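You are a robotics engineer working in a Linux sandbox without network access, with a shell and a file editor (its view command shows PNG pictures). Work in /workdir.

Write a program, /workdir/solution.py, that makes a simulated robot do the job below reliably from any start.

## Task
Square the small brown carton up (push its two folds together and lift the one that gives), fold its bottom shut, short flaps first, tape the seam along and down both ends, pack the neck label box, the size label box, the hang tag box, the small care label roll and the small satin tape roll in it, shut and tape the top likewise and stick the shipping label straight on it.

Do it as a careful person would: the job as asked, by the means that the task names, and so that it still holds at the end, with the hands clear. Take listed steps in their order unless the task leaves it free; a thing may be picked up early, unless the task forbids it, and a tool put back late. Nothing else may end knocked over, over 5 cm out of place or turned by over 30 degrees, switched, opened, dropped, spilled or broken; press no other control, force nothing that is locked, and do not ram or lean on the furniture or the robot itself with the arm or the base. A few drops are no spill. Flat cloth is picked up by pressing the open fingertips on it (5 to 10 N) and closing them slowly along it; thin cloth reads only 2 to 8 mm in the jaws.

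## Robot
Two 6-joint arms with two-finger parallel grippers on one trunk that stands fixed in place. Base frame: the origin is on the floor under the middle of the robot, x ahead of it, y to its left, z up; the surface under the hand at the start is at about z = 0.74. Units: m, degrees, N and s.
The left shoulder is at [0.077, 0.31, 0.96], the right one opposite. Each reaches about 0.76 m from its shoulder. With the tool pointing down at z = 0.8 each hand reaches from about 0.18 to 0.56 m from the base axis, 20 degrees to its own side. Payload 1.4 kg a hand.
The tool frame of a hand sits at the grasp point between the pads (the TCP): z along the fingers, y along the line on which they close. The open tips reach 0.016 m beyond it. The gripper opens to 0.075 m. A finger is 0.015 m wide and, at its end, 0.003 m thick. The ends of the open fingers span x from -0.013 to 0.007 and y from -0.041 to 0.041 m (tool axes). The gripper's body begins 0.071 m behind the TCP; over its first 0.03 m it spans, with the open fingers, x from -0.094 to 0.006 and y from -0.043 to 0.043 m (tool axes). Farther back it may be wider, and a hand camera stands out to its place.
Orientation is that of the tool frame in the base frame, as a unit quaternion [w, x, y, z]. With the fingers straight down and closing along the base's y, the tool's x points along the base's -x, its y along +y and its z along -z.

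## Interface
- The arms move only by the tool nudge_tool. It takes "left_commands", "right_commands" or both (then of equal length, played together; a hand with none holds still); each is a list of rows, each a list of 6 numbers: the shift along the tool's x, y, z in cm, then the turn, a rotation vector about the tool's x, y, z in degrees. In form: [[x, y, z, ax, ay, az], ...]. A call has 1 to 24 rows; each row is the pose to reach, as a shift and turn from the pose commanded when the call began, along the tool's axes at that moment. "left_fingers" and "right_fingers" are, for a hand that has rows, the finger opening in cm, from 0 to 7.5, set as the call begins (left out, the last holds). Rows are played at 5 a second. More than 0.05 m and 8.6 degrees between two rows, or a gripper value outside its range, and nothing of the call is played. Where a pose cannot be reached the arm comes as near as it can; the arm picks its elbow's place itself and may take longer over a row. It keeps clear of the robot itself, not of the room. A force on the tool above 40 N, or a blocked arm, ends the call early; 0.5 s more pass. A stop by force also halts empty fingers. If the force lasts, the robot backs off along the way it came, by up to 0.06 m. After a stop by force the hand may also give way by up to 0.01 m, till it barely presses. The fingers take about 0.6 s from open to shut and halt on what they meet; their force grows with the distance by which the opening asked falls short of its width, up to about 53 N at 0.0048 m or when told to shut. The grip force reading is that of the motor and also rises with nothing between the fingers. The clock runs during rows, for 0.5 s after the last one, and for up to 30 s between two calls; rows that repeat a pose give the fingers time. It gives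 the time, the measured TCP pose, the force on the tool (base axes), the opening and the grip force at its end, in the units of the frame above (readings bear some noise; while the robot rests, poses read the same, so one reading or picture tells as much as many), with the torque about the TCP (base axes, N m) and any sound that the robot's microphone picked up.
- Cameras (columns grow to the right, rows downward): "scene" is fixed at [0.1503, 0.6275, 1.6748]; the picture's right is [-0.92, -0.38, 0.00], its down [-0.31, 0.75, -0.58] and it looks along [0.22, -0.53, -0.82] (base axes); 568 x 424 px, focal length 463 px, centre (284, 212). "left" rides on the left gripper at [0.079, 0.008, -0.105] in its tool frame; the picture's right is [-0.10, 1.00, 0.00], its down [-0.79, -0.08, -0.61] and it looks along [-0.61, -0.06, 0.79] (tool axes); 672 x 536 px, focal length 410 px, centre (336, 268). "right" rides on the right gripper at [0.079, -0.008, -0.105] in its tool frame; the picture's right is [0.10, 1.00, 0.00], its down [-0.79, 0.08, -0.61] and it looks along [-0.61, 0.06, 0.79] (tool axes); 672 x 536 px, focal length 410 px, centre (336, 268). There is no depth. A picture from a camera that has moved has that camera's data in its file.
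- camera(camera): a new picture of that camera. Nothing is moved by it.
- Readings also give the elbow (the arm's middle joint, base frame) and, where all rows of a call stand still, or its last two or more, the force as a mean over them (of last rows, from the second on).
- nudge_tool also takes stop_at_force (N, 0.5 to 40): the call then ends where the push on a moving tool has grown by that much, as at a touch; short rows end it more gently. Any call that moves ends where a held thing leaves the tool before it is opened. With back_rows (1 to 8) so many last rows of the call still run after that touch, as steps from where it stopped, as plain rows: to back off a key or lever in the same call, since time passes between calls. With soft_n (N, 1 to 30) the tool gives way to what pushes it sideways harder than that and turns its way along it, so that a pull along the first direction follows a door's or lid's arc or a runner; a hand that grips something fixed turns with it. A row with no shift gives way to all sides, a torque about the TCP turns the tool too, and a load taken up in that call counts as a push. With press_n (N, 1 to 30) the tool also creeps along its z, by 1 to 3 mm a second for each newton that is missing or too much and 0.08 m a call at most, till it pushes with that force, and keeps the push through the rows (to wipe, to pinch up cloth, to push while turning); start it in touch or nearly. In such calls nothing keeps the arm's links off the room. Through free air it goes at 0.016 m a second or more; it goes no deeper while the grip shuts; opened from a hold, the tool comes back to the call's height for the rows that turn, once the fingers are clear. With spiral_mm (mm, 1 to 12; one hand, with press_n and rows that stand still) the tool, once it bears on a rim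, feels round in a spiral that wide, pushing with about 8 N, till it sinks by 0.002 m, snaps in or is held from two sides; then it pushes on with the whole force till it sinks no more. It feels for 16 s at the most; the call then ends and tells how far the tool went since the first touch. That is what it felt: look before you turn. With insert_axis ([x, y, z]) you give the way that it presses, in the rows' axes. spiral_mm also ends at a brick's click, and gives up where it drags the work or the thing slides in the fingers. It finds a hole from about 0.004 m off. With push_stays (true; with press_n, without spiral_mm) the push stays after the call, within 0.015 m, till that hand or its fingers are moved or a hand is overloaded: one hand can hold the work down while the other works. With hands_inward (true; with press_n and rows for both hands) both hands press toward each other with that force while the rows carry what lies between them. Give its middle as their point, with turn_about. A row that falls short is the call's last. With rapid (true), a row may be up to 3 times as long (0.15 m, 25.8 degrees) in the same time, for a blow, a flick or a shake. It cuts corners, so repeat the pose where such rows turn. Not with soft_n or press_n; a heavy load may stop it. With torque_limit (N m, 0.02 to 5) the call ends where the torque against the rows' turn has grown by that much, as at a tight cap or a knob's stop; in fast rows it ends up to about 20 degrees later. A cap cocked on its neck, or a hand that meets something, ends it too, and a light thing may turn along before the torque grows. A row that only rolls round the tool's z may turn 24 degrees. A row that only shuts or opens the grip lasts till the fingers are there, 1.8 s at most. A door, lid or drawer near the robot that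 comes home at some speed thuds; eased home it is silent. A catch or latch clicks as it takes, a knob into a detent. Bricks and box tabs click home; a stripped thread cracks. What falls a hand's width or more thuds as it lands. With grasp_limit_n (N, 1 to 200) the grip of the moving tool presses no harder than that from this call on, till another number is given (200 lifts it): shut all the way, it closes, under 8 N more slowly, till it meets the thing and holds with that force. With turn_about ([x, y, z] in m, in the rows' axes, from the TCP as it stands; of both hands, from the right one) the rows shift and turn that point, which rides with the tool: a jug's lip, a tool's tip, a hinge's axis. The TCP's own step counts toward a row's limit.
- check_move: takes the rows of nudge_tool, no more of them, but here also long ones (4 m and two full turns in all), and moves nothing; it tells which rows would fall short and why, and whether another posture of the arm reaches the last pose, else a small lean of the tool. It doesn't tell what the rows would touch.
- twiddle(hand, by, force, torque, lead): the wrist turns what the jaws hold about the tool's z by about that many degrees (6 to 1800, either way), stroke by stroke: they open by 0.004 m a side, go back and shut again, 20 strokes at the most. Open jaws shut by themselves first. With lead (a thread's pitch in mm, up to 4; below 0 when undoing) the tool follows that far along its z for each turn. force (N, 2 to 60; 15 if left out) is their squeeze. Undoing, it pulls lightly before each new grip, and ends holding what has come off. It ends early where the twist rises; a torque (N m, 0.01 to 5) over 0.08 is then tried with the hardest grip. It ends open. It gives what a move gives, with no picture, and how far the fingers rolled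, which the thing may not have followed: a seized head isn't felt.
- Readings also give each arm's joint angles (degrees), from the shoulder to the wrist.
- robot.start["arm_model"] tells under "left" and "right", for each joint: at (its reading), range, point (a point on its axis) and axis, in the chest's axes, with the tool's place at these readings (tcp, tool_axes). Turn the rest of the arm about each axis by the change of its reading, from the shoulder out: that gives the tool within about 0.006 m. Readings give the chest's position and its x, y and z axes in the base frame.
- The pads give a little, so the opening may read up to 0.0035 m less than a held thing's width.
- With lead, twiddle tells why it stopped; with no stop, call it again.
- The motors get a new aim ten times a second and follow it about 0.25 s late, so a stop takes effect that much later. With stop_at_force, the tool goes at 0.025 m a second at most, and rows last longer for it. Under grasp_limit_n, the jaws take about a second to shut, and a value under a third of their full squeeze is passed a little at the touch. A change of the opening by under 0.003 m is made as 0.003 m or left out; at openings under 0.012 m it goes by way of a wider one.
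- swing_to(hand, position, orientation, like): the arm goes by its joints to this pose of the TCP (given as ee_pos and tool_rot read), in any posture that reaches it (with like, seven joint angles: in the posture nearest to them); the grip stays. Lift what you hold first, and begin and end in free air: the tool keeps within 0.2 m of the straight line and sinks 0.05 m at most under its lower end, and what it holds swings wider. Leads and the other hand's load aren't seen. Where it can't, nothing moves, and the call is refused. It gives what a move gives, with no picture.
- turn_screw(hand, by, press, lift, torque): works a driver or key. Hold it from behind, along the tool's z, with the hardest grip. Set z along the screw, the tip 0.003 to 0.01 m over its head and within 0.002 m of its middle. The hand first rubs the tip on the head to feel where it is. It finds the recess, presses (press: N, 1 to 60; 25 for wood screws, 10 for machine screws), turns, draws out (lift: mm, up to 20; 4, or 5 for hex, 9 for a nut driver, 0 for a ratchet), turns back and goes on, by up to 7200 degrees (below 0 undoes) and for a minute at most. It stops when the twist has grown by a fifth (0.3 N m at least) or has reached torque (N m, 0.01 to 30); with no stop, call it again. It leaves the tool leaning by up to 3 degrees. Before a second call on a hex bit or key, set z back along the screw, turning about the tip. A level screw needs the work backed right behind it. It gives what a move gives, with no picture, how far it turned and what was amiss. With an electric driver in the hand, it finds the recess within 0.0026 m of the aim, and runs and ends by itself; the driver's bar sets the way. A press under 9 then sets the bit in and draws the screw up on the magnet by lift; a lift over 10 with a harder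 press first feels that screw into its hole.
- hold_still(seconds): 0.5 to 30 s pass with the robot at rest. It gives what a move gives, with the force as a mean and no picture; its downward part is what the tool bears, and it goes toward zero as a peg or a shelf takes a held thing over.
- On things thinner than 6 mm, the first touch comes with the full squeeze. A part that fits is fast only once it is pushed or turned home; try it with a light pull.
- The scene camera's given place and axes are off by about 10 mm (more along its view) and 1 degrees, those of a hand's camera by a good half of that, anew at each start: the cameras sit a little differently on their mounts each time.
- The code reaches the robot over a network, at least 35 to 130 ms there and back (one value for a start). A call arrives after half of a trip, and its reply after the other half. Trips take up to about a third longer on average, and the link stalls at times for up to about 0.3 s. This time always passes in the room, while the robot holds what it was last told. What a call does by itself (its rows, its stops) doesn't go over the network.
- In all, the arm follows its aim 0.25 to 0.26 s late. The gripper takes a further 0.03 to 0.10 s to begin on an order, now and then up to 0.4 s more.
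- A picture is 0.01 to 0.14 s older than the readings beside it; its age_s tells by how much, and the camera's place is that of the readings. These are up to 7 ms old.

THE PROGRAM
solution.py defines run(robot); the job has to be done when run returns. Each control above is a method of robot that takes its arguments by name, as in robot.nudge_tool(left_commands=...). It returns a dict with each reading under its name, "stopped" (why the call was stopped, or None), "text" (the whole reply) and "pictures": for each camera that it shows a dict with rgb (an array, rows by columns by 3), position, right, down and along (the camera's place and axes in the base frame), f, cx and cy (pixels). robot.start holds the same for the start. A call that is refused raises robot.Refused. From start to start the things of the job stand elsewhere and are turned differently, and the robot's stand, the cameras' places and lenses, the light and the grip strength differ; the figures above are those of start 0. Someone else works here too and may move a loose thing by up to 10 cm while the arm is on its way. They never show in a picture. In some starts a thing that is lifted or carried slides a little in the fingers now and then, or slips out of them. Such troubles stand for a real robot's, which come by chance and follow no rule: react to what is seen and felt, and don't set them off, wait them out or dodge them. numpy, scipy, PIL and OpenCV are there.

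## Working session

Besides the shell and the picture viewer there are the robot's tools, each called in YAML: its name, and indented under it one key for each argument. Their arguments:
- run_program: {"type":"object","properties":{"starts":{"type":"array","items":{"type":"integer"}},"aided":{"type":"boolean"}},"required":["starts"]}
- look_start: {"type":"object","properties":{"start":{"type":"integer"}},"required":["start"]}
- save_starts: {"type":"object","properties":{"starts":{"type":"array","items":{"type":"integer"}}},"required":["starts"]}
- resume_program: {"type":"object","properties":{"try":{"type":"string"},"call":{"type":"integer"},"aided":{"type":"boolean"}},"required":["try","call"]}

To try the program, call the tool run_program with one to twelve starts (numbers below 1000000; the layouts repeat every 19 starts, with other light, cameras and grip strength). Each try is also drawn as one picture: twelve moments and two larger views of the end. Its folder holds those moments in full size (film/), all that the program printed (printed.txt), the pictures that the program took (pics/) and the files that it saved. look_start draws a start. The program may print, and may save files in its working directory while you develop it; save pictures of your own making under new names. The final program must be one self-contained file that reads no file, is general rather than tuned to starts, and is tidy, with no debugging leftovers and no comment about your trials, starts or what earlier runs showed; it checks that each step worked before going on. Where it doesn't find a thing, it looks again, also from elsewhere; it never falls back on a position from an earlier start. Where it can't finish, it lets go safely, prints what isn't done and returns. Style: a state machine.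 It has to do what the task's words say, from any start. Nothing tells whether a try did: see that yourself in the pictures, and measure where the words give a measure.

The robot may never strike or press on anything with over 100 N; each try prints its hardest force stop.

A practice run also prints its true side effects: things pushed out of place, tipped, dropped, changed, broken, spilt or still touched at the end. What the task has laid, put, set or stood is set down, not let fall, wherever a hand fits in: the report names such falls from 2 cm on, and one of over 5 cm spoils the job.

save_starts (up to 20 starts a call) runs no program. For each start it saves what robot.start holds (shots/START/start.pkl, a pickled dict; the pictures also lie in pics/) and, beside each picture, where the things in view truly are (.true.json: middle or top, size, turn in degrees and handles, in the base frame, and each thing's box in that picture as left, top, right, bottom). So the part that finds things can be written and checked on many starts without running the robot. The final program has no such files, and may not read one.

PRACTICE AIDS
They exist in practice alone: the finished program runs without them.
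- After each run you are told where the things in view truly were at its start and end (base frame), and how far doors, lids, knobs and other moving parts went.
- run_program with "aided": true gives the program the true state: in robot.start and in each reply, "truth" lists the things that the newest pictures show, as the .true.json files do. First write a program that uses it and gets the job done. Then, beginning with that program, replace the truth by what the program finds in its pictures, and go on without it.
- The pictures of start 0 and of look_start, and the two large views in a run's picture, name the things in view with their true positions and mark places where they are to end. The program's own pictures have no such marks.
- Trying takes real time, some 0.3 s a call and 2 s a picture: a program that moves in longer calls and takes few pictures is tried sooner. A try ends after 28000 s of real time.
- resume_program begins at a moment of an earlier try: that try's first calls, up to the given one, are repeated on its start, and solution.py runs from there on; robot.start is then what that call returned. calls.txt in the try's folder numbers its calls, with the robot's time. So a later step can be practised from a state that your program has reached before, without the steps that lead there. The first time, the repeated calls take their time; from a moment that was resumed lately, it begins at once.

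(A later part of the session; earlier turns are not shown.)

```bash
cd /workdir; cat src/c_planning.py src/d_rig.py
```

```text
# ---------------------------------------------------------------------------------------- moving in free air

FIXTURES = [block((-0.2, -0.9, 0.64), (1.1, 0.9, TABLE)), *TRUNK]
JOINT_REACH = rad(vec(0.45, 0.45, 0.35, 0.25, 0.22, 0.1))


class Body:
    """An arm in some postures: where it truly is, and where the robot's controller reckons it to be.

    The controller knows nothing of the calibration, and goes by the commands, which lead by the pushes.
    """

    def __init__(self, arm, Q, width=None, held=None, pushes=None):
        Q = np.atleast_2d(Q)
        self.arm, self.width, self.true = arm, width, arm.balls(Q, width, held)
        self.commands = Q if pushes is None else np.array([arm.lead(q, 0, push) for q, push in zip(Q, pushes)])
        self.reckoned = arm.cover(self.commands, width)

    def gap_to(self, other):
        return np.minimum(ball_gaps(*self.true, *other.true), ball_gaps(*self.reckoned, *other.reckoned))

    def gaps(self, boxes, other):
        return np.c_[box_gaps(*self.true, boxes), self.arm.own_gap(self.commands, self.width), self.gap_to(other)]


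def at_rest(arm):
    return Body(arm, arm.aim, pushes=[arm.push])


@dataclass
class Reach:
    """Some poses that an arm must take in a step, and the gap that it should then keep to things."""
    arm: Arm
    poses: list
    width: float = 0.0
    held: object = None
    gap: float = 0.015

    def clearance(self, boxes):
        Q = self.arm.postures(self.poses)[0]
        return min(box_gaps(*self.arm.balls(Q, self.width, self.held), TRUNK + boxes).min() / self.gap,
                   self.arm.own_gap(Q, self.width).min() / 0.012)

    def ease(self, boxes):
        """1 if the arm has room to spare in its joints and to the boxes, below 0 if it cannot take the poses."""
        room = self.arm.room(self.poses) / 6
        return room if room < 0 else min(1.0, room, self.clearance(boxes))

    def points(self):
        centres, radii = self.arm.balls(self.arm.postures(self.poses)[0], self.width, self.held)
        return (centres[:, :, None] + radii[:, None, None] * SPHERE).reshape(-1, 3)


def easiest(options, merit, cost=lambda option: 0.0):
    """The option whose merit, which is 1 at most, exceeds its cost by most; and that merit."""
    best, record = None, -np.inf
    for option in sorted(options, key=cost):
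        if 1 - cost(option) <= record:
            break
        value = merit(option) - cost(option)
        if value > record:
            best, record = option, value
    return best, record + cost(best)


def finely(way, step=0.012):
    out = [way[0]]
    for a, b in zip(way, way[1:]):
        out += steps(a, b, np.abs(b - a).max() * step / (np.linalg.norm((b - a) * JOINT_REACH) + 1e-9) + 1e-9)
    return np.array(out)


class Planner:
    """Finds a way in joint space that keeps off the boxes and the other arm, by two random trees.

    If a table is given, what the hand holds is kept over it.
    """

    def __init__(self, arm, end, width, boxes, other, margin, table):
        self.arm, self.start, self.end, self.width, self.boxes, self.other = arm, arm.aim, end, width, boxes, other
        self.table = table if arm.held is not None else None
        self.margins = margin * np.r_[1, [0.6] * len(TRUNK), [1] * len(boxes[len(FIXTURES):]), 0.6, 1, 1]
        self.end_gaps, self.end_centres = self.gaps(np.array([self.start, end]))
        self.random = np.random.default_rng(1)

    def gaps(self, Q):
        body = Body(self.arm, Q, self.width)
        inside = np.ones(len(Q))
        if self.table:
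            held = body.true[0][:, len(hand_balls(0.0)):][:, :len(self.arm.held)]
            inside = self.table.margin(held.mean(1)) / 2
        return np.c_[body.gaps(self.boxes, self.other), inside], body.true[0]

    def free(self, a, b):
        """The full margin is asked for only as the way gets clear of its two ends."""
        gaps, centres = self.gaps(finely([a, b]))
        away = np.linalg.norm(centres[:, None] - self.end_centres, axis=3).max(2)
        allowed = (self.end_gaps - 0.003 + 8 * self.margins * away[:, :, None]).min(1)
        return np.all(gaps >= np.minimum(self.margins, allowed))

    def grow(self, tree, q, limit):
        nodes, parents = tree
        i = int(np.argmin(np.linalg.norm((np.array(nodes) - q) * JOINT_REACH, axis=1)))
        for _ in range(limit):
            length = np.linalg.norm((q - nodes[i]) * JOINT_REACH)
            new = q if length < 0.06 else nodes[i] + (q - nodes[i]) * 0.06 / length
            if not self.free(nodes[i], new):
                return False
            nodes.append(new)
            parents.append(i)
            i = len(nodes) - 1
            if new is q:
                break
        return True

    def way(self):
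        if self.free(self.start, self.end):
            return [self.start, self.end]
        spread = vec(35, 45, 45, 50, 45, 60)
        low = np.maximum(JOINT_LOW + vec(3, 3, 26, 3, 3, 3), np.minimum(self.start, self.end) - spread)
        high = np.minimum(JOINT_HIGH - 3, np.maximum(self.start, self.end) + spread)
        trees = [([self.start], [-1]), ([self.end], [-1])]
        for k in range(1200):
            one, other = trees[k % 2], trees[1 - k % 2]
            if self.grow(one, self.random.uniform(low, high), 2) and self.grow(other, one[0][-1], 99):
                return self.shortened(self.branch(trees[0])[::-1] + self.branch(trees[1])[1:])
        return None

    @staticmethod
    def branch(tree):
        i, out = len(tree[0]) - 1, []
        while i >= 0:
            out.append(tree[0][i])
            i = tree[1][i]
        return out

    def shortened(self, way):
        for _ in range(40):
            i, j = sorted(self.random.uniform(0, len(way) - 1, 2))
            if int(i) < int(j):
                a, b = (way[int(t)] + (way[int(t) + 1] - way[int(t)]) * (t % 1) for t in (i, j))
                if self.free(a, b):
                    way = way[:int(i) + 1] + [a, b] + way[int(j) + 1:]
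        return way


def paced(arm, way):
    """Joint rows along a way, as far apart as a row allows and slower at the end."""
    Q = finely(way, 0.004)
    R, p = arm.chain(Q)[:2]
    turns = deg(np.arccos(np.clip((np.einsum('nij,nij->n', R[1:], R[:-1]) - 1) / 2, -1, 1)))
    strides = np.max([np.linalg.norm(np.diff(p, axis=0), axis=1) / 0.042, turns / 7.6,
                      np.abs(np.diff(Q, axis=0)).max(1) / 9], 0)
    t = np.r_[0, np.cumsum(strides + 1e-9)]
    count = math.ceil(t[-1] + 0.6)
    times = np.minimum(np.arange(1, count + 1) / (count - 0.6), 1) * t[-1]
    return list(np.column_stack([np.interp(times, t, Q[:, j]) for j in range(6)]))


def padded(rows, count):
    return list(rows) + [rows[-1]] * (count - len(rows))


# --------------------------------------------------------------------------------------------- the robot

class Rig:
    """Both arms and their cameras behind one interface."""

    def __init__(self, robot):
        self.robot = robot
        self.arms = self.left, self.right = Arm('left'), Arm('right')
        self.sounds, self.table = [], None
        self.read(robot.start)
        for arm in self.arms:
            picture = robot.start['pictures'][arm.name]
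            arm.command, arm.aim = arm.nominal(arm.q), arm.q
            arm.lens, arm.focal = inverse(arm.command) @ camera_pose(picture), picture['f']

    def other(self, arm):
        return self.right if arm is self.left else self.left

    def read(self, reply):
        for arm in self.arms:
            arm.q = np.delete(np.array(reply[arm.name + '_joint angles'], float), 2)
            arm.width = reply[arm.name + '_grip_width']
        for text in reply.get('text', '').split('\n'):
            if text.startswith('heard:'):
                self.sounds += text[6:].replace(',', ' ').split()

    def call(self, control, **arguments):
        try:
            reply = getattr(self.robot, control)(**arguments)
        except self.robot.Refused as refusal:
            raise Setback(f'the robot refused a move ({refusal})') from None
        if control != 'camera':
            self.read(reply)
        return reply

    def synchronise(self, arm, rise=0.0):
        """Rows count from the commanded pose, which cannot be read; an absolute move makes it known."""
        arm.push = np.zeros(6)
        target = raised(arm.nominal(arm.q), rise)
        x, y, z, w = Rotation.from_matrix(target[:3, :3]).as_quat()
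        try:
            self.call('swing_to', hand=arm.name, position=target[:3, 3].tolist(),
                      orientation=[float(v) for v in (w, x, y, z)])
        except Setback:
            target = arm.nominal(arm.q)
        arm.command, arm.aim, arm.heading = target, arm.q, np.zeros(6)

    def wait(self, seconds):
        self.call('hold_still', seconds=seconds)

    def play(self, *motions, **options):
        """Plays the motions together; the shorter ones hold their last row."""
        count = max(len(motion.rows) for motion in motions)
        tracks = [self.track(motion, count) for motion in motions]
        rows = []
        for k in range(count):
            pairs = [(track[k], track[k + 1]) for track in tracks]
            size = max(np.max(np.divide(apart(a[0], b[0]), (0.049, 8.5))) for a, b in pairs)
            rows += [[(blend(a[0], b[0], t), *b[1:]) for a, b in pairs] for t in steps(0, 1, 1 / max(size, 1))]
        grips = {m.arm.name + '_fingers': 100.0 * m.grip for m in motions if m.grip is not None}
        for first in range(0, len(rows), 24):
            part, commands = rows[first:first + 24], {}
            for i, motion in enumerate(motions):
                moves = [inverse(motion.arm.command) @ row[i][0] for row in part]
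                commands[motion.arm.name + '_commands'] = [
                    np.r_[100 * T[:3, 3], rotvec(T[:3, :3])].tolist() for T in moves]
            reply = self.call('nudge_tool', **commands, **(grips if first == 0 else {}), **options)
            for motion, state in zip(motions, part[-1]):
                motion.arm.command, motion.arm.aim, motion.arm.heading, motion.arm.push = state
            if reply['stopped'] or 'out of reach' in reply['text']:
                for arm in self.arms:
                    self.synchronise(arm)
                    arm.wariness += 0.003 * (f'{arm.name} hand out of reach' in reply['text']
                                             and "robot's body" in reply['text'])
                raise Setback(f"a move was stopped ({reply['stopped'] or 'out of reach'})")

    @staticmethod
    def track(motion, count):
        """Command, aim, heading and push of an arm before the motion and after each of its rows."""
        arm = motion.arm
        if isinstance(motion.push, list):
            pushes = [np.r_[push, ZERO][:6] for push in padded(motion.push, count)]
        else:
            last = arm.push if motion.push is None else np.r_[motion.push, ZERO][:6]
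            pushes = np.linspace(arm.push, last, count + 1)[1:]
        track = [(arm.command, arm.aim, arm.heading, arm.push)]
        for q, push in zip(padded(motion.rows, count), pushes):
            heading = np.clip(track[-1][2] + (q - track[-1][1]) / 0.08, -1, 1)
            track.append((arm.nominal(arm.lead(q, heading, push)), q, heading, push))
        return track

    def travel(self, goals, boxes, grip=None, rest=0):
        """Takes one or both arms through free air to tool poses or postures."""
        goals = {arm: goal if np.ndim(goal) == 1 else arm.joints(goal)[0] for arm, goal in goals.items()}
        widths = {arm: max(arm.width, grip or 0) if arm in goals else arm.width for arm in self.arms}
        cares = ((0.025, self.table), (0.015, self.table), (0.006, None))
        for care, order in itertools.product(cares, itertools.permutations(goals)):
            rows = self.ways(order, goals, widths, FIXTURES + boxes, care)
            if rows:
                self.play(*(Motion(arm, padded(Q, len(Q) + rest), [ZERO], grip) for arm, Q in rows.items()))
                return
        raise Setback('no free way was found')

    def ways(self, order, goals, widths, boxes, care):
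        """Plans the arms one after the other, then starts the second as early as is safe."""
        bodies, rows = {arm: at_rest(arm) for arm in self.arms}, {}
        for arm in order:
            other = self.other(arm)
            bodies[arm] = Body(arm, goals[arm], widths[arm])
            if other in goals and not rows and bodies[arm].gap_to(bodies[other]) < 0.02:
                return None
            way = Planner(arm, goals[arm], widths[arm], boxes, bodies[other], *care).way()
            if way is None:
                return None
            rows[arm] = paced(arm, way)
        if len(order) == 1:
            return rows
        first, second = order
        for delay in range(0, len(rows[first]) + 3, 2):
            late = [second.aim] * delay + rows[second]
            count = max(len(rows[first]), len(late))
            both = {first: padded(rows[first], count), second: padded(late, count)}
            gaps = Body(first, both[first], widths[first]).gap_to(Body(second, both[second], widths[second]))
            if gaps.min() >= min(0.04, gaps[0] - 0.003, gaps[-1] - 0.003):
                break
        return both

    def photograph(self, arm):
        """A picture is older than its readings, so it counts only once the arm has come to rest."""
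        for _ in range(4):
            picture = self.call('camera', camera=arm.name)['pictures'][arm.name]
            view = View(picture, arm, self.other(arm))
            if np.all(np.less(apart(view.lens, arm.lens), (0.002, 0.35))):
                break
            self.wait(0.5)
        return view
```

```bash
cd /workdir; cat src/g_fitting.py src/f_vision.py
```

```text
# -------------------------------------------------------------------------------- fitting models to pictures

def filled(mask):
    """Each patch of a mask grown to its hull, so that print and labels on a thing count as part of it."""
    mask = cv2.morphologyEx(mask.astype(np.uint8), cv2.MORPH_OPEN, disc(1))
    for contour in cv2.findContours(cv2.dilate(mask, disc(2)), cv2.RETR_EXTERNAL, cv2.CHAIN_APPROX_SIMPLE)[0]:
        patch = cv2.drawContours(np.zeros_like(mask), [contour], 0, 1, -1) & mask
        cv2.fillConvexPoly(mask, cv2.convexHull(cv2.findNonZero(patch)), 1)
    return mask > 0


def closed(mask):
    """A mask with its holes and narrow gaps filled."""
    mask = cv2.morphologyEx(mask.astype(np.uint8), cv2.MORPH_CLOSE, disc(4))
    cv2.drawContours(mask, cv2.findContours(mask, cv2.RETR_EXTERNAL, cv2.CHAIN_APPROX_SIMPLE)[0], -1, 1, -1)
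    return cv2.morphologyEx(mask, cv2.MORPH_OPEN, disc(2)) > 0


class Evidence:
    """What one picture says about a thing: 1 where it shows it, -1 where it does not, 0 where it cannot tell."""

    def __init__(self, view, thing, others=()):
        self.view = view
        hiding = [solid for other in others if not isinstance(other, thing.supports) for solid in other.solids()]
        unknown = ~view.clear | view.cover(hiding, 3)
        wanted = view.has(thing.colour) & ~unknown
        if isinstance(thing, Label):
            wanted = closed(wanted)
        else:
            unknown |= view.has(Colour.DARK)
        if isinstance(thing, (Good, Board)):
            wanted = filled(wanted)
        self.score = np.where(wanted, 1, np.where(unknown, 0, -1)).astype(np.int8)
        self.coarse = cv2.resize(self.score.astype(np.float32), None, fx=0.5, fy=0.5, interpolation=cv2.INTER_AREA)

    def amount(self, point, radius):
        """How many pixels show the colour near a point."""
        return (self.view.cover([point + radius * SPHERE]) & (self.score > 0)).sum()

    def overlap(self, solids):
        mask = silhouette([self.view.pixels(solid) for solid in solids], 0.5)
        return cv2.mean(self.coarse, mask)[0] * cv2.countNonZero(mask)

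    def edges(self, solids, camera, reach):
        """Samples of the model's outline that the picture could show, and the nearest edge to each."""
        pixels = [project(camera, self.view.focal, solid) for solid in solids]
        flat, samples, first = np.vstack(pixels), [], 0
        for own in pixels:
            hull = cv2.convexHull(own.astype(np.float32), returnPoints=False).ravel() + first
            for i, j in zip(hull, np.roll(hull, -1)):
                count = int(min(math.dist(flat[i], flat[j]), 900) / 6 + 0.7)
                samples += [(i, j, (k + 0.5) / count) for k in range(count)]
            first += len(own)
        i, j, t = np.reshape(samples, (-1, 3)).T
        i, j, t = i.astype(int), j.astype(int), t[:, None]
        way = flat[j] - flat[i]
        at, normal = flat[i] + way * t, unit(way[:, ::-1] * (1, -1))
        outer = lookup(silhouette(pixels), at[:, None] + normal[:, None] * vec(2, 4)[:, None]).max(1) == 0
        offsets = np.arange(-reach - 4, reach + 5)
        profile = lookup(self.score, at[:, None] + normal[:, None] * offsets[:, None]).astype(int)
        windows = np.lib.stride_tricks.sliding_window_view(profile, 9, axis=1)
        step = windows @ (0, 1, 1, 1, 0, -1, -1, -1, -1)
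        best = np.argmax(np.where(step >= 5, step - 0.2 * np.abs(offsets[4:-4]), -99), axis=1)
        found = outer & (step.max(1) >= 5)
        testable = outer & (found | np.all(profile[:, reach:reach + 9:4] != 0, axis=1))
        near = at[found] + normal[found] * offsets[4:-4][best[found], None]
        return Edges(i[found], j[found], t[found], normal[found], self.sharpened(near, normal[found]), testable.sum())

    def sharpened(self, pixels, normals):
        """Moves each point along its normal to where the colour is halfway between inside and outside."""
        if not len(pixels):
            return pixels
        places = (pixels[:, None] + normals[:, None] * np.linspace(-3.5, 3.5, 15)[:, None]).astype(np.float32)
        colours = cv2.remap(self.view.rgb, places[..., 0], places[..., 1], cv2.INTER_LINEAR).astype(float)
        colours -= 0.8 * colours.mean(2, keepdims=True)
        inside, outside = colours[:, :3].mean(1, keepdims=True), colours[:, -3:].mean(1, keepdims=True)
        share = ((colours - outside) * (inside - outside)).sum(2) / (((inside - outside) ** 2).sum(2) + 1)
        return pixels + normals * (np.clip(share, 0, 1).sum(1, keepdims=True) / 2 - 3.75)


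@dataclass
class Edges:
    """Edge points of a picture, each tied to a place between two corners of the model."""
    first: np.ndarray
    second: np.ndarray
    share: np.ndarray
    normals: np.ndarray
    pixels: np.ndarray
    testable: int

    def misses(self, corner_pixels):
        a, b = corner_pixels[self.first], corner_pixels[self.second]
        return ((a + (b - a) * self.share - self.pixels) * self.normals).sum(1)


STAGES = ((18, 7.0), (9, 3.5), (5, 2.0), (3, 1.2))


def adjust(misses, x, scale):
    """Robust least squares for unknowns whose prior is zero with unit spread; also what the data tell of them."""
    for _ in range(3):
        r = misses(x)
        J = np.column_stack([(misses(x + 1e-3 * e) - r) / 1e-3 for e in np.eye(len(x))])
        weights = 1 / ((1 + (r / scale) ** 2) * scale) ** 2
        information = J.T @ (J * weights[:, None])
        x = x - np.linalg.solve(information + np.eye(len(x)), J.T @ (weights * r) + x)
    return x, information


def varied(thing, spreads, x):
    return replace(thing, **{key: getattr(thing, key) + spread * float(v)
                             for (key, spread), v in zip(spreads.items(), x)})


def search(thing, evidence, spreads):
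    """The nearby state of a thing that covers most of its colour and least else, and that cover."""
    def cost(x):
        solids = varied(thing, spreads, x).marks()
        return -sum(item.overlap(solids) for item in evidence) / size + 0.01 * x @ x

    size = 1 + sum(item.view.cover(thing.marks()).sum() for item in evidence) / 4
    count = len(spreads)
    simplex = np.vstack([np.zeros(count), np.eye(count)]) - 0.3
    result = minimize(cost, simplex[0], method='Nelder-Mead',
                      options={'initial_simplex': simplex, 'xatol': 0.04, 'fatol': 0.004, 'maxfev': 50 * count})
    return varied(thing, spreads, result.x), -result.fun * size


def refine(thing, evidence, spreads, start=None):
    """Fits a thing's outline to the edges; also the share of the outline that then lies on an edge."""
    def misses(x):
        points = varied(thing, spreads, x).points()
        slips = 1.5 * x[len(spreads):].reshape(-1, 2)
        return np.concatenate([found.misses(item.view.pixels(points) + slip)
                               for item, found, slip in zip(evidence, edges, slips)])

    x = np.r_[[(getattr(start or thing, key) - getattr(thing, key)) / spread for key, spread in spreads.items()],
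              np.zeros(2 * len(evidence))]
    for reach, scale in STAGES:
        solids = varied(thing, spreads, x).marks()
        edges = [item.edges(solids, item.view.camera, reach + 2) for item in evidence]
        x = adjust(misses, x, scale)[0]
    ranges = [math.dist(item.view.camera[:3, 3], thing.at(0, 0, 0)) for item in evidence]
    tolerance = np.repeat(np.maximum(2, 0.7 / np.array(ranges)), [len(found.first) for found in edges])
    matched = (np.abs(misses(x)) < tolerance).sum()
    return varied(thing, spreads, x), matched / (8 + sum(found.testable for found in edges))


def fit(thing, views, spreads, others=()):
    """The state of a thing as the views show it, and how well it then matches them (0 to 1)."""
    def matters(other, view):
        nearer = math.dist(other.at(0, 0, 0), view.camera[:3, 3]) < math.dist(thing.at(0, 0, 0), view.camera[:3, 3])
        return nearer or (other.colour | other.other_colours) & thing.colour

    evidence = [Evidence(view, thing, [other for other in others if matters(other, view)]) for view in views]
    return refine(thing, evidence, spreads, search(thing, evidence, spreads)[0])


# --------------------------------------------------------------------------------------------- calibration

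ARM_SPREADS = np.r_[1, 1, 1.5, 3.5, 3.5, 3.5, [0.01] * 3, [0.6] * 3, [0.006] * 3, [0.7] * 3]
SIGHTING_SPREADS = vec(0.03, 0.03, 0.03, 6, 6, 6)
SIGHTING_NOISE = vec(0.0006, 0.0006, 0.0006, 0.12, 0.12, 0.12)
TIP_CORNER = vec(0.005, 0.0025, 0.017)


def nudge(x):
    return pose(turned(x[3:6]), x[:3])


def sighting(view, carton, roughly):
    """The camera's pose in the frame of the flat carton, with the weights of its six errors, or None."""
    evidence = Evidence(view, carton)
    if roughly:
        carton = search(carton, [evidence], {'x': 0.04, 'y': 0.04, 'yaw': 6})[0]
    solids, points, x = carton.solids(), carton.points(), np.zeros(6)

    def misses(y):
        return edges.misses(project(view.camera @ nudge(y * SIGHTING_SPREADS), view.focal, points))

    for reach, scale in STAGES:
        edges = evidence.edges(solids, view.camera @ nudge(x * SIGHTING_SPREADS), reach)
        x, information = adjust(misses, x, scale)
    if (np.abs(misses(x)) < 1.5).sum() < max(50, 0.65 * edges.testable):
        return None
    spread = np.linalg.inv(information + 1e-3 * np.eye(6)) * np.outer(SIGHTING_SPREADS, SIGHTING_SPREADS)
    weights = np.linalg.cholesky(np.linalg.inv(spread + np.diag(SIGHTING_NOISE ** 2))).T
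    return view, inverse(carton.frame) @ view.camera @ nudge(x * SIGHTING_SPREADS), weights


def fingertip_pixels(arm, views):
    """Where the open fingertips are in the picture: they stay grey while table and carton pass behind."""
    tint = np.mean([np.abs(view.rgb[..., 0].astype(np.float32) - view.rgb[..., 2]) for view in views], 0)
    tint, found = cv2.GaussianBlur(tint, (0, 0), 1.0), []
    for side in (1, -1):
        corner = (TIP_CORNER + EY * views[0].width / 2) * (1, side, 1)
        column, row = project(arm.lens, arm.focal, corner[None])[0].astype(int)
        window = tint[row - 45:row + 70, column - 60:column + 60]
        grey = (window < (np.percentile(window, 3) + np.median(window)) / 2).astype(np.uint8)
        _, labels, stats, _ = cv2.connectedComponentsWithStats(cv2.morphologyEx(grey, cv2.MORPH_OPEN, disc(1)))
        if len(stats) > 1:
            rows, columns = np.nonzero(labels == 1 + np.argmax(stats[1:, 4]))
            if rows.min() > 3:
                found.append((corner, vec(column - 60 + columns[rows < rows.min() + 3].mean(),
                                          row - 45 + rows.min() - 0.5)))
    return found


def calibrate(arms, views, carton):
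    """Finds the arms' joint offsets, bases and camera mounts from their views of the flat carton."""
    spreads = {'x': 0.05, 'y': 0.05, 'yaw': 10}
    tips = {arm: fingertip_pixels(arm, [view for view in views if view.arm is arm]) for arm in arms}

    def adopt(x):
        for arm, values in zip(arms, x[3:].reshape(2, -1) * ARM_SPREADS):
            middle = pose(np.eye(3), (0.35, 0, 0.8))
            arm.offset, arm.mount = values[:6], nudge(values[12:])
            arm.base = middle @ nudge(values[6:12]) @ inverse(middle)
        return varied(carton, spreads, x)

    def errors(x):
        frame, out = adopt(x).frame, [x]
        for view, seen, weights in sightings:
            error = inverse(frame @ seen) @ view.arm.tool(view.q) @ view.lens @ view.arm.mount
            skew = deg(error[[2, 0, 1], [1, 2, 0]] - error[[1, 2, 0], [2, 0, 1]]) / 2
            out.append(weights @ np.r_[error[:3, 3], skew])
        for arm in arms:
            out += [(project(arm.lens @ arm.mount, arm.focal, corner[None])[0] - pixel) / 2
                    for corner, pixel in tips[arm]]
        return np.concatenate(out)

    x = np.zeros(3 + 2 * len(ARM_SPREADS))
    for roughly in (True, False):
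        now = adopt(x)
        sightings = [found for view in views if (found := sighting(view, now, roughly))]
        if min(sum(view.arm is arm for view, _, _ in sightings) for arm in arms) < 4:
            raise Setback('the flat carton was not seen well enough to calibrate the arms')
        x = least_squares(errors, x, loss='soft_l1', f_scale=3, max_nfev=12).x
        scatter = np.sqrt(np.mean(errors(x) ** 2))
        for view in views:
            view.arm.calibrated = True
            view.place()
    if scatter > 5:
        raise Setback('the views of the flat carton do not agree')
    return adopt(x)


# ------------------------------------------------------------------------------------------------ pictures

COLUMNS, ROWS, BODY_ROW = 672, 536, 390
FINGER = np.array([(x, y, z) for z, back, thick in ((17, -3, 3), (-20, -37, 12), (-50, -90, 28), (-66, -96, 28))
                   for x in (back, 6) for y in (0, thick)]) / 1000


def classify(rgb):
    """Colour flags for each pixel, from its tint and brightness against those of the blue table."""
    red, green, blue = np.log(cv2.GaussianBlur(rgb, (0, 0), 1.0).astype(np.float32) + 8).transpose(2, 0, 1)
    warm, leafy, light = red - blue + 0.3, green - (red + blue) / 2, (red + green + blue) / 3 - 4.9
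    table = (np.abs(warm + 0.09) < 0.21) & (np.abs(leafy) < 0.1) & (light > -0.5)
    pale = warm + light / 4
    if table.mean() > 0.04:
        pale -= np.median(pale[table])
        warm, leafy, light = (a - np.clip(np.median(a[table]), -most, most)
                              for a, most in ((warm, 0.05), (leafy, 0.03), (light, 0.3)))
    grey, yellow = np.abs(leafy) < 0.08, (warm > 0.7) & (leafy > 0.3 * warm - 0.13)
    masks = {Colour.FLOOR: (leafy > 0.11) & (warm > leafy - 0.3) & (warm < 0.45),
             Colour.TABLE: grey & (warm > -0.28) & (warm < 0.19) & (light > -0.62),
             Colour.CARD: (warm > 0.44) & (warm < 0.92) & (leafy > -0.08) & (leafy < 0.16),
             Colour.TAPE: (warm >= 0.92) & (leafy > -0.2) & ~yellow,
             Colour.RED: (warm > 0.8) & (leafy <= -0.2),
             Colour.PINK: (warm > 0.15) & (warm <= 0.8) & (leafy < -0.14),
             Colour.GREEN: (leafy > 0.3) & (warm < leafy - 0.3),
             Colour.YELLOW: yellow & (leafy > 0.16),
             Colour.BLUE: (warm < -0.36) & (leafy < -0.04),
             Colour.WHITE: grey & (pale > 0.17) & (warm <= 0.44) & (light > -0.2),
             Colour.DARK: grey & (warm > -0.2) & (warm <= 0.44) & (light <= -0.62)}
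    masks[Colour.GREEN] = joined(masks[Colour.GREEN], masks[Colour.FLOOR])
    masks[Colour.FLOOR] &= ~masks[Colour.GREEN]
    return sum(mask * np.uint16(colour) for colour, mask in masks.items())


def joined(sure, doubtful):
    """A mask with the doubtful pixels, such as those of a sheen, that form one patch with a good deal of it."""
    labels = cv2.connectedComponents((sure | doubtful).astype(np.uint8))[1]
    counts = np.bincount(labels.ravel())
    return sure | (np.bincount(labels.ravel(), sure.ravel()) > 0.25 * counts)[labels]


def disc(radius):
    return cv2.getStructuringElement(cv2.MORPH_ELLIPSE, (2 * radius + 1,) * 2)


def camera_pose(picture):
    return pose(axes(vec(*picture['along']), vec(*picture['right'])), picture['position'])


def project(camera, focal, points):
    """Pixels of points; the camera may be a stack of poses."""
    local = (points - camera[..., None, :3, 3]) @ camera[..., :3, :3]
    return local[..., :2] / np.maximum(local[..., 2:], 0.02) * focal + (COLUMNS / 2, ROWS / 2)


def silhouette(outlines, scale=1.0):
    """The mask that the hulls of some sets of pixels cover."""
    mask = np.zeros((round(ROWS * scale), round(COLUMNS * scale)), np.uint8)
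    for pixels in outlines:
        points = np.clip((pixels + 0.5) * scale - 0.5, -4000, 4000) * 16
        cv2.fillConvexPoly(mask, cv2.convexHull(points.astype(np.int32)), 1, shift=4)
    return mask


def lookup(image, pixels):
    """The image at the given pixels, and zero outside it."""
    columns, rows = np.rint(pixels[..., 0]).astype(int), np.rint(pixels[..., 1]).astype(int)
    inside = (columns >= 0) & (columns < COLUMNS) & (rows >= 0) & (rows < ROWS)
    return image[rows * inside, columns * inside] * inside


def hand_mask(arm, width):
    """The pixels that the hand's own fingers and body may cover."""
    fingers = [project(arm.lens @ arm.mount, arm.focal, (FINGER + EY * width / 2) * (1, side, 1)) for side in (1, -1)]
    mask = cv2.dilate(silhouette(fingers), disc(10 if arm.calibrated else 22))
    mask[BODY_ROW:] = 1
    return mask


class View:
    """A picture from a hand camera, with the postures of both arms when it was taken."""

    def __init__(self, picture, arm, other):
        self.arm, self.q, self.width = arm, arm.q, arm.width
        self.other = other.balls(other.q)
        self.rgb, self.focal = np.ascontiguousarray(picture['rgb']), picture['f']
        self.lens = inverse(arm.nominal(arm.q)) @ camera_pose(picture)
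        self.flags = classify(self.rgb)
        self.place()

    def place(self):
        """Sets the camera's pose by the arm's calibration, and which pixels are clear of both arms."""
        self.camera = self.arm.tool(self.q) @ self.lens @ self.arm.mount
        centres, radii = self.other[0][0], self.other[1]
        ahead = unit(centres - self.camera[:3, 3]) @ self.camera[:3, 2] > 0.45
        balls = centres[ahead, None] + (radii[ahead, None, None] + 0.01) * SPHERE
        self.clear = (hand_mask(self.arm, self.width) | silhouette(self.pixels(balls))) == 0

    def pixels(self, points):
        return project(self.camera, self.focal, points)

    def ground(self, pixels, height):
        """Where the rays through pixels meet a level plane."""
        pixels = np.asarray(pixels, float)
        rays = np.concatenate([(pixels - (COLUMNS / 2, ROWS / 2)) / self.focal, np.ones_like(pixels[..., :1])], -1)
        rays = rays @ self.camera[:3, :3].T
        return self.camera[:3, 3] + rays * (height - self.camera[2, 3]) / np.minimum(rays[..., 2:], -0.05)

    def has(self, colour):
        return ((self.flags & int(colour)) > 0) & self.clear

    def cover(self, solids, margin=0):
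        mask = silhouette([self.pixels(solid) for solid in solids])
        return (cv2.dilate(mask, disc(margin)) if margin else mask) > 0

    def shows(self, points):
        return lookup(self.clear, self.pixels(points)).mean()

    def colours(self, points):
        """The colours of those of the points that it shows."""
        pixels = self.pixels(points)
        columns, rows = np.rint(pixels[lookup(self.clear, pixels)]).astype(int).T
        return cv2.blur(self.rgb, (3, 3))[rows, columns] + 8.0

    def blobs(self, mask, height):
        """The middle of each patch of a mask, as if it lay at that height, and its size in pixels."""
        mask = cv2.morphologyEx(mask.astype(np.uint8), cv2.MORPH_OPEN, disc(1))
        _, _, stats, middles = cv2.connectedComponentsWithStats(mask)
        for size, middle in zip(stats[1:, 4], middles[1:]):
            point = self.ground(middle, height)
            if size > 40 and -0.15 < point[0] < 1.0 and abs(point[1]) < 0.8:
                yield point, size


def gun_shift(before, after):
    """By how many rows the tape gun has moved between two pictures from the hand that holds it."""
    colours = before.flags & int(Colour.RED | Colour.TAPE)
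    return abs(max(range(-120, 121, 4), key=lambda rows: np.count_nonzero(np.roll(after.flags, rows, 0) & colours)))


def viewpoints(arm, points, distances, elevations, boxes, other):
    """Many postures from which the arm's camera looks at the points, and the share of them that each shows."""
    others, other_radii = other.true
    random, count = np.random.default_rng(2), 15000
    target = (points.min(0) + points.max(0)) / 2
    bearing, elevation = random.uniform(0, 360, count), random.uniform(*elevations, count)
    sight = np.column_stack([cos(bearing) * cos(elevation), sin(bearing) * cos(elevation), -sin(elevation)])
    side = unit(np.cross(sight, random.normal(size=(count, 3))))
    aimed = np.stack([side, np.cross(sight, side), sight], 2)
    cameras = np.tile(np.eye(4), (count, 1, 1))
    cameras[:, :3, :3] = aimed @ turned(np.outer(random.uniform(-23, -8, count), EX))
    cameras[:, :3, 3] = target - sight * random.uniform(*distances, count)[:, None]
    Q, room = arm.postures(cameras @ inverse(arm.lens @ arm.mount))
    usual = (room > 5) & (np.abs(Q[:, 0] - 15) < 60) & (Q[:, 1] > -30)
    Q, cameras = Q[usual][:500], cameras[usual][:500]
    gaps = Body(arm, Q, OPEN).gaps(FIXTURES + boxes, other)
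    free = (gaps.min(1) > 0.03) & (gaps[:, -1] > 0.04)
    Q, cameras = Q[free], cameras[free]
    shown = lookup(hand_mask(arm, OPEN) == 0, project(cameras, arm.focal, points))
    rays = points - cameras[:, None, :3, 3]
    for centre, radius in zip(others[0, ::3], other_radii[::3]):
        offsets = centre - cameras[:, None, :3, 3]
        t = np.clip((offsets * rays).sum(-1) / (rays ** 2).sum(-1), 0, 1)
        shown &= np.linalg.norm(offsets - t[..., None] * rays, axis=-1) > radius + 0.012
    return Q, cameras, shown.mean(1)
```

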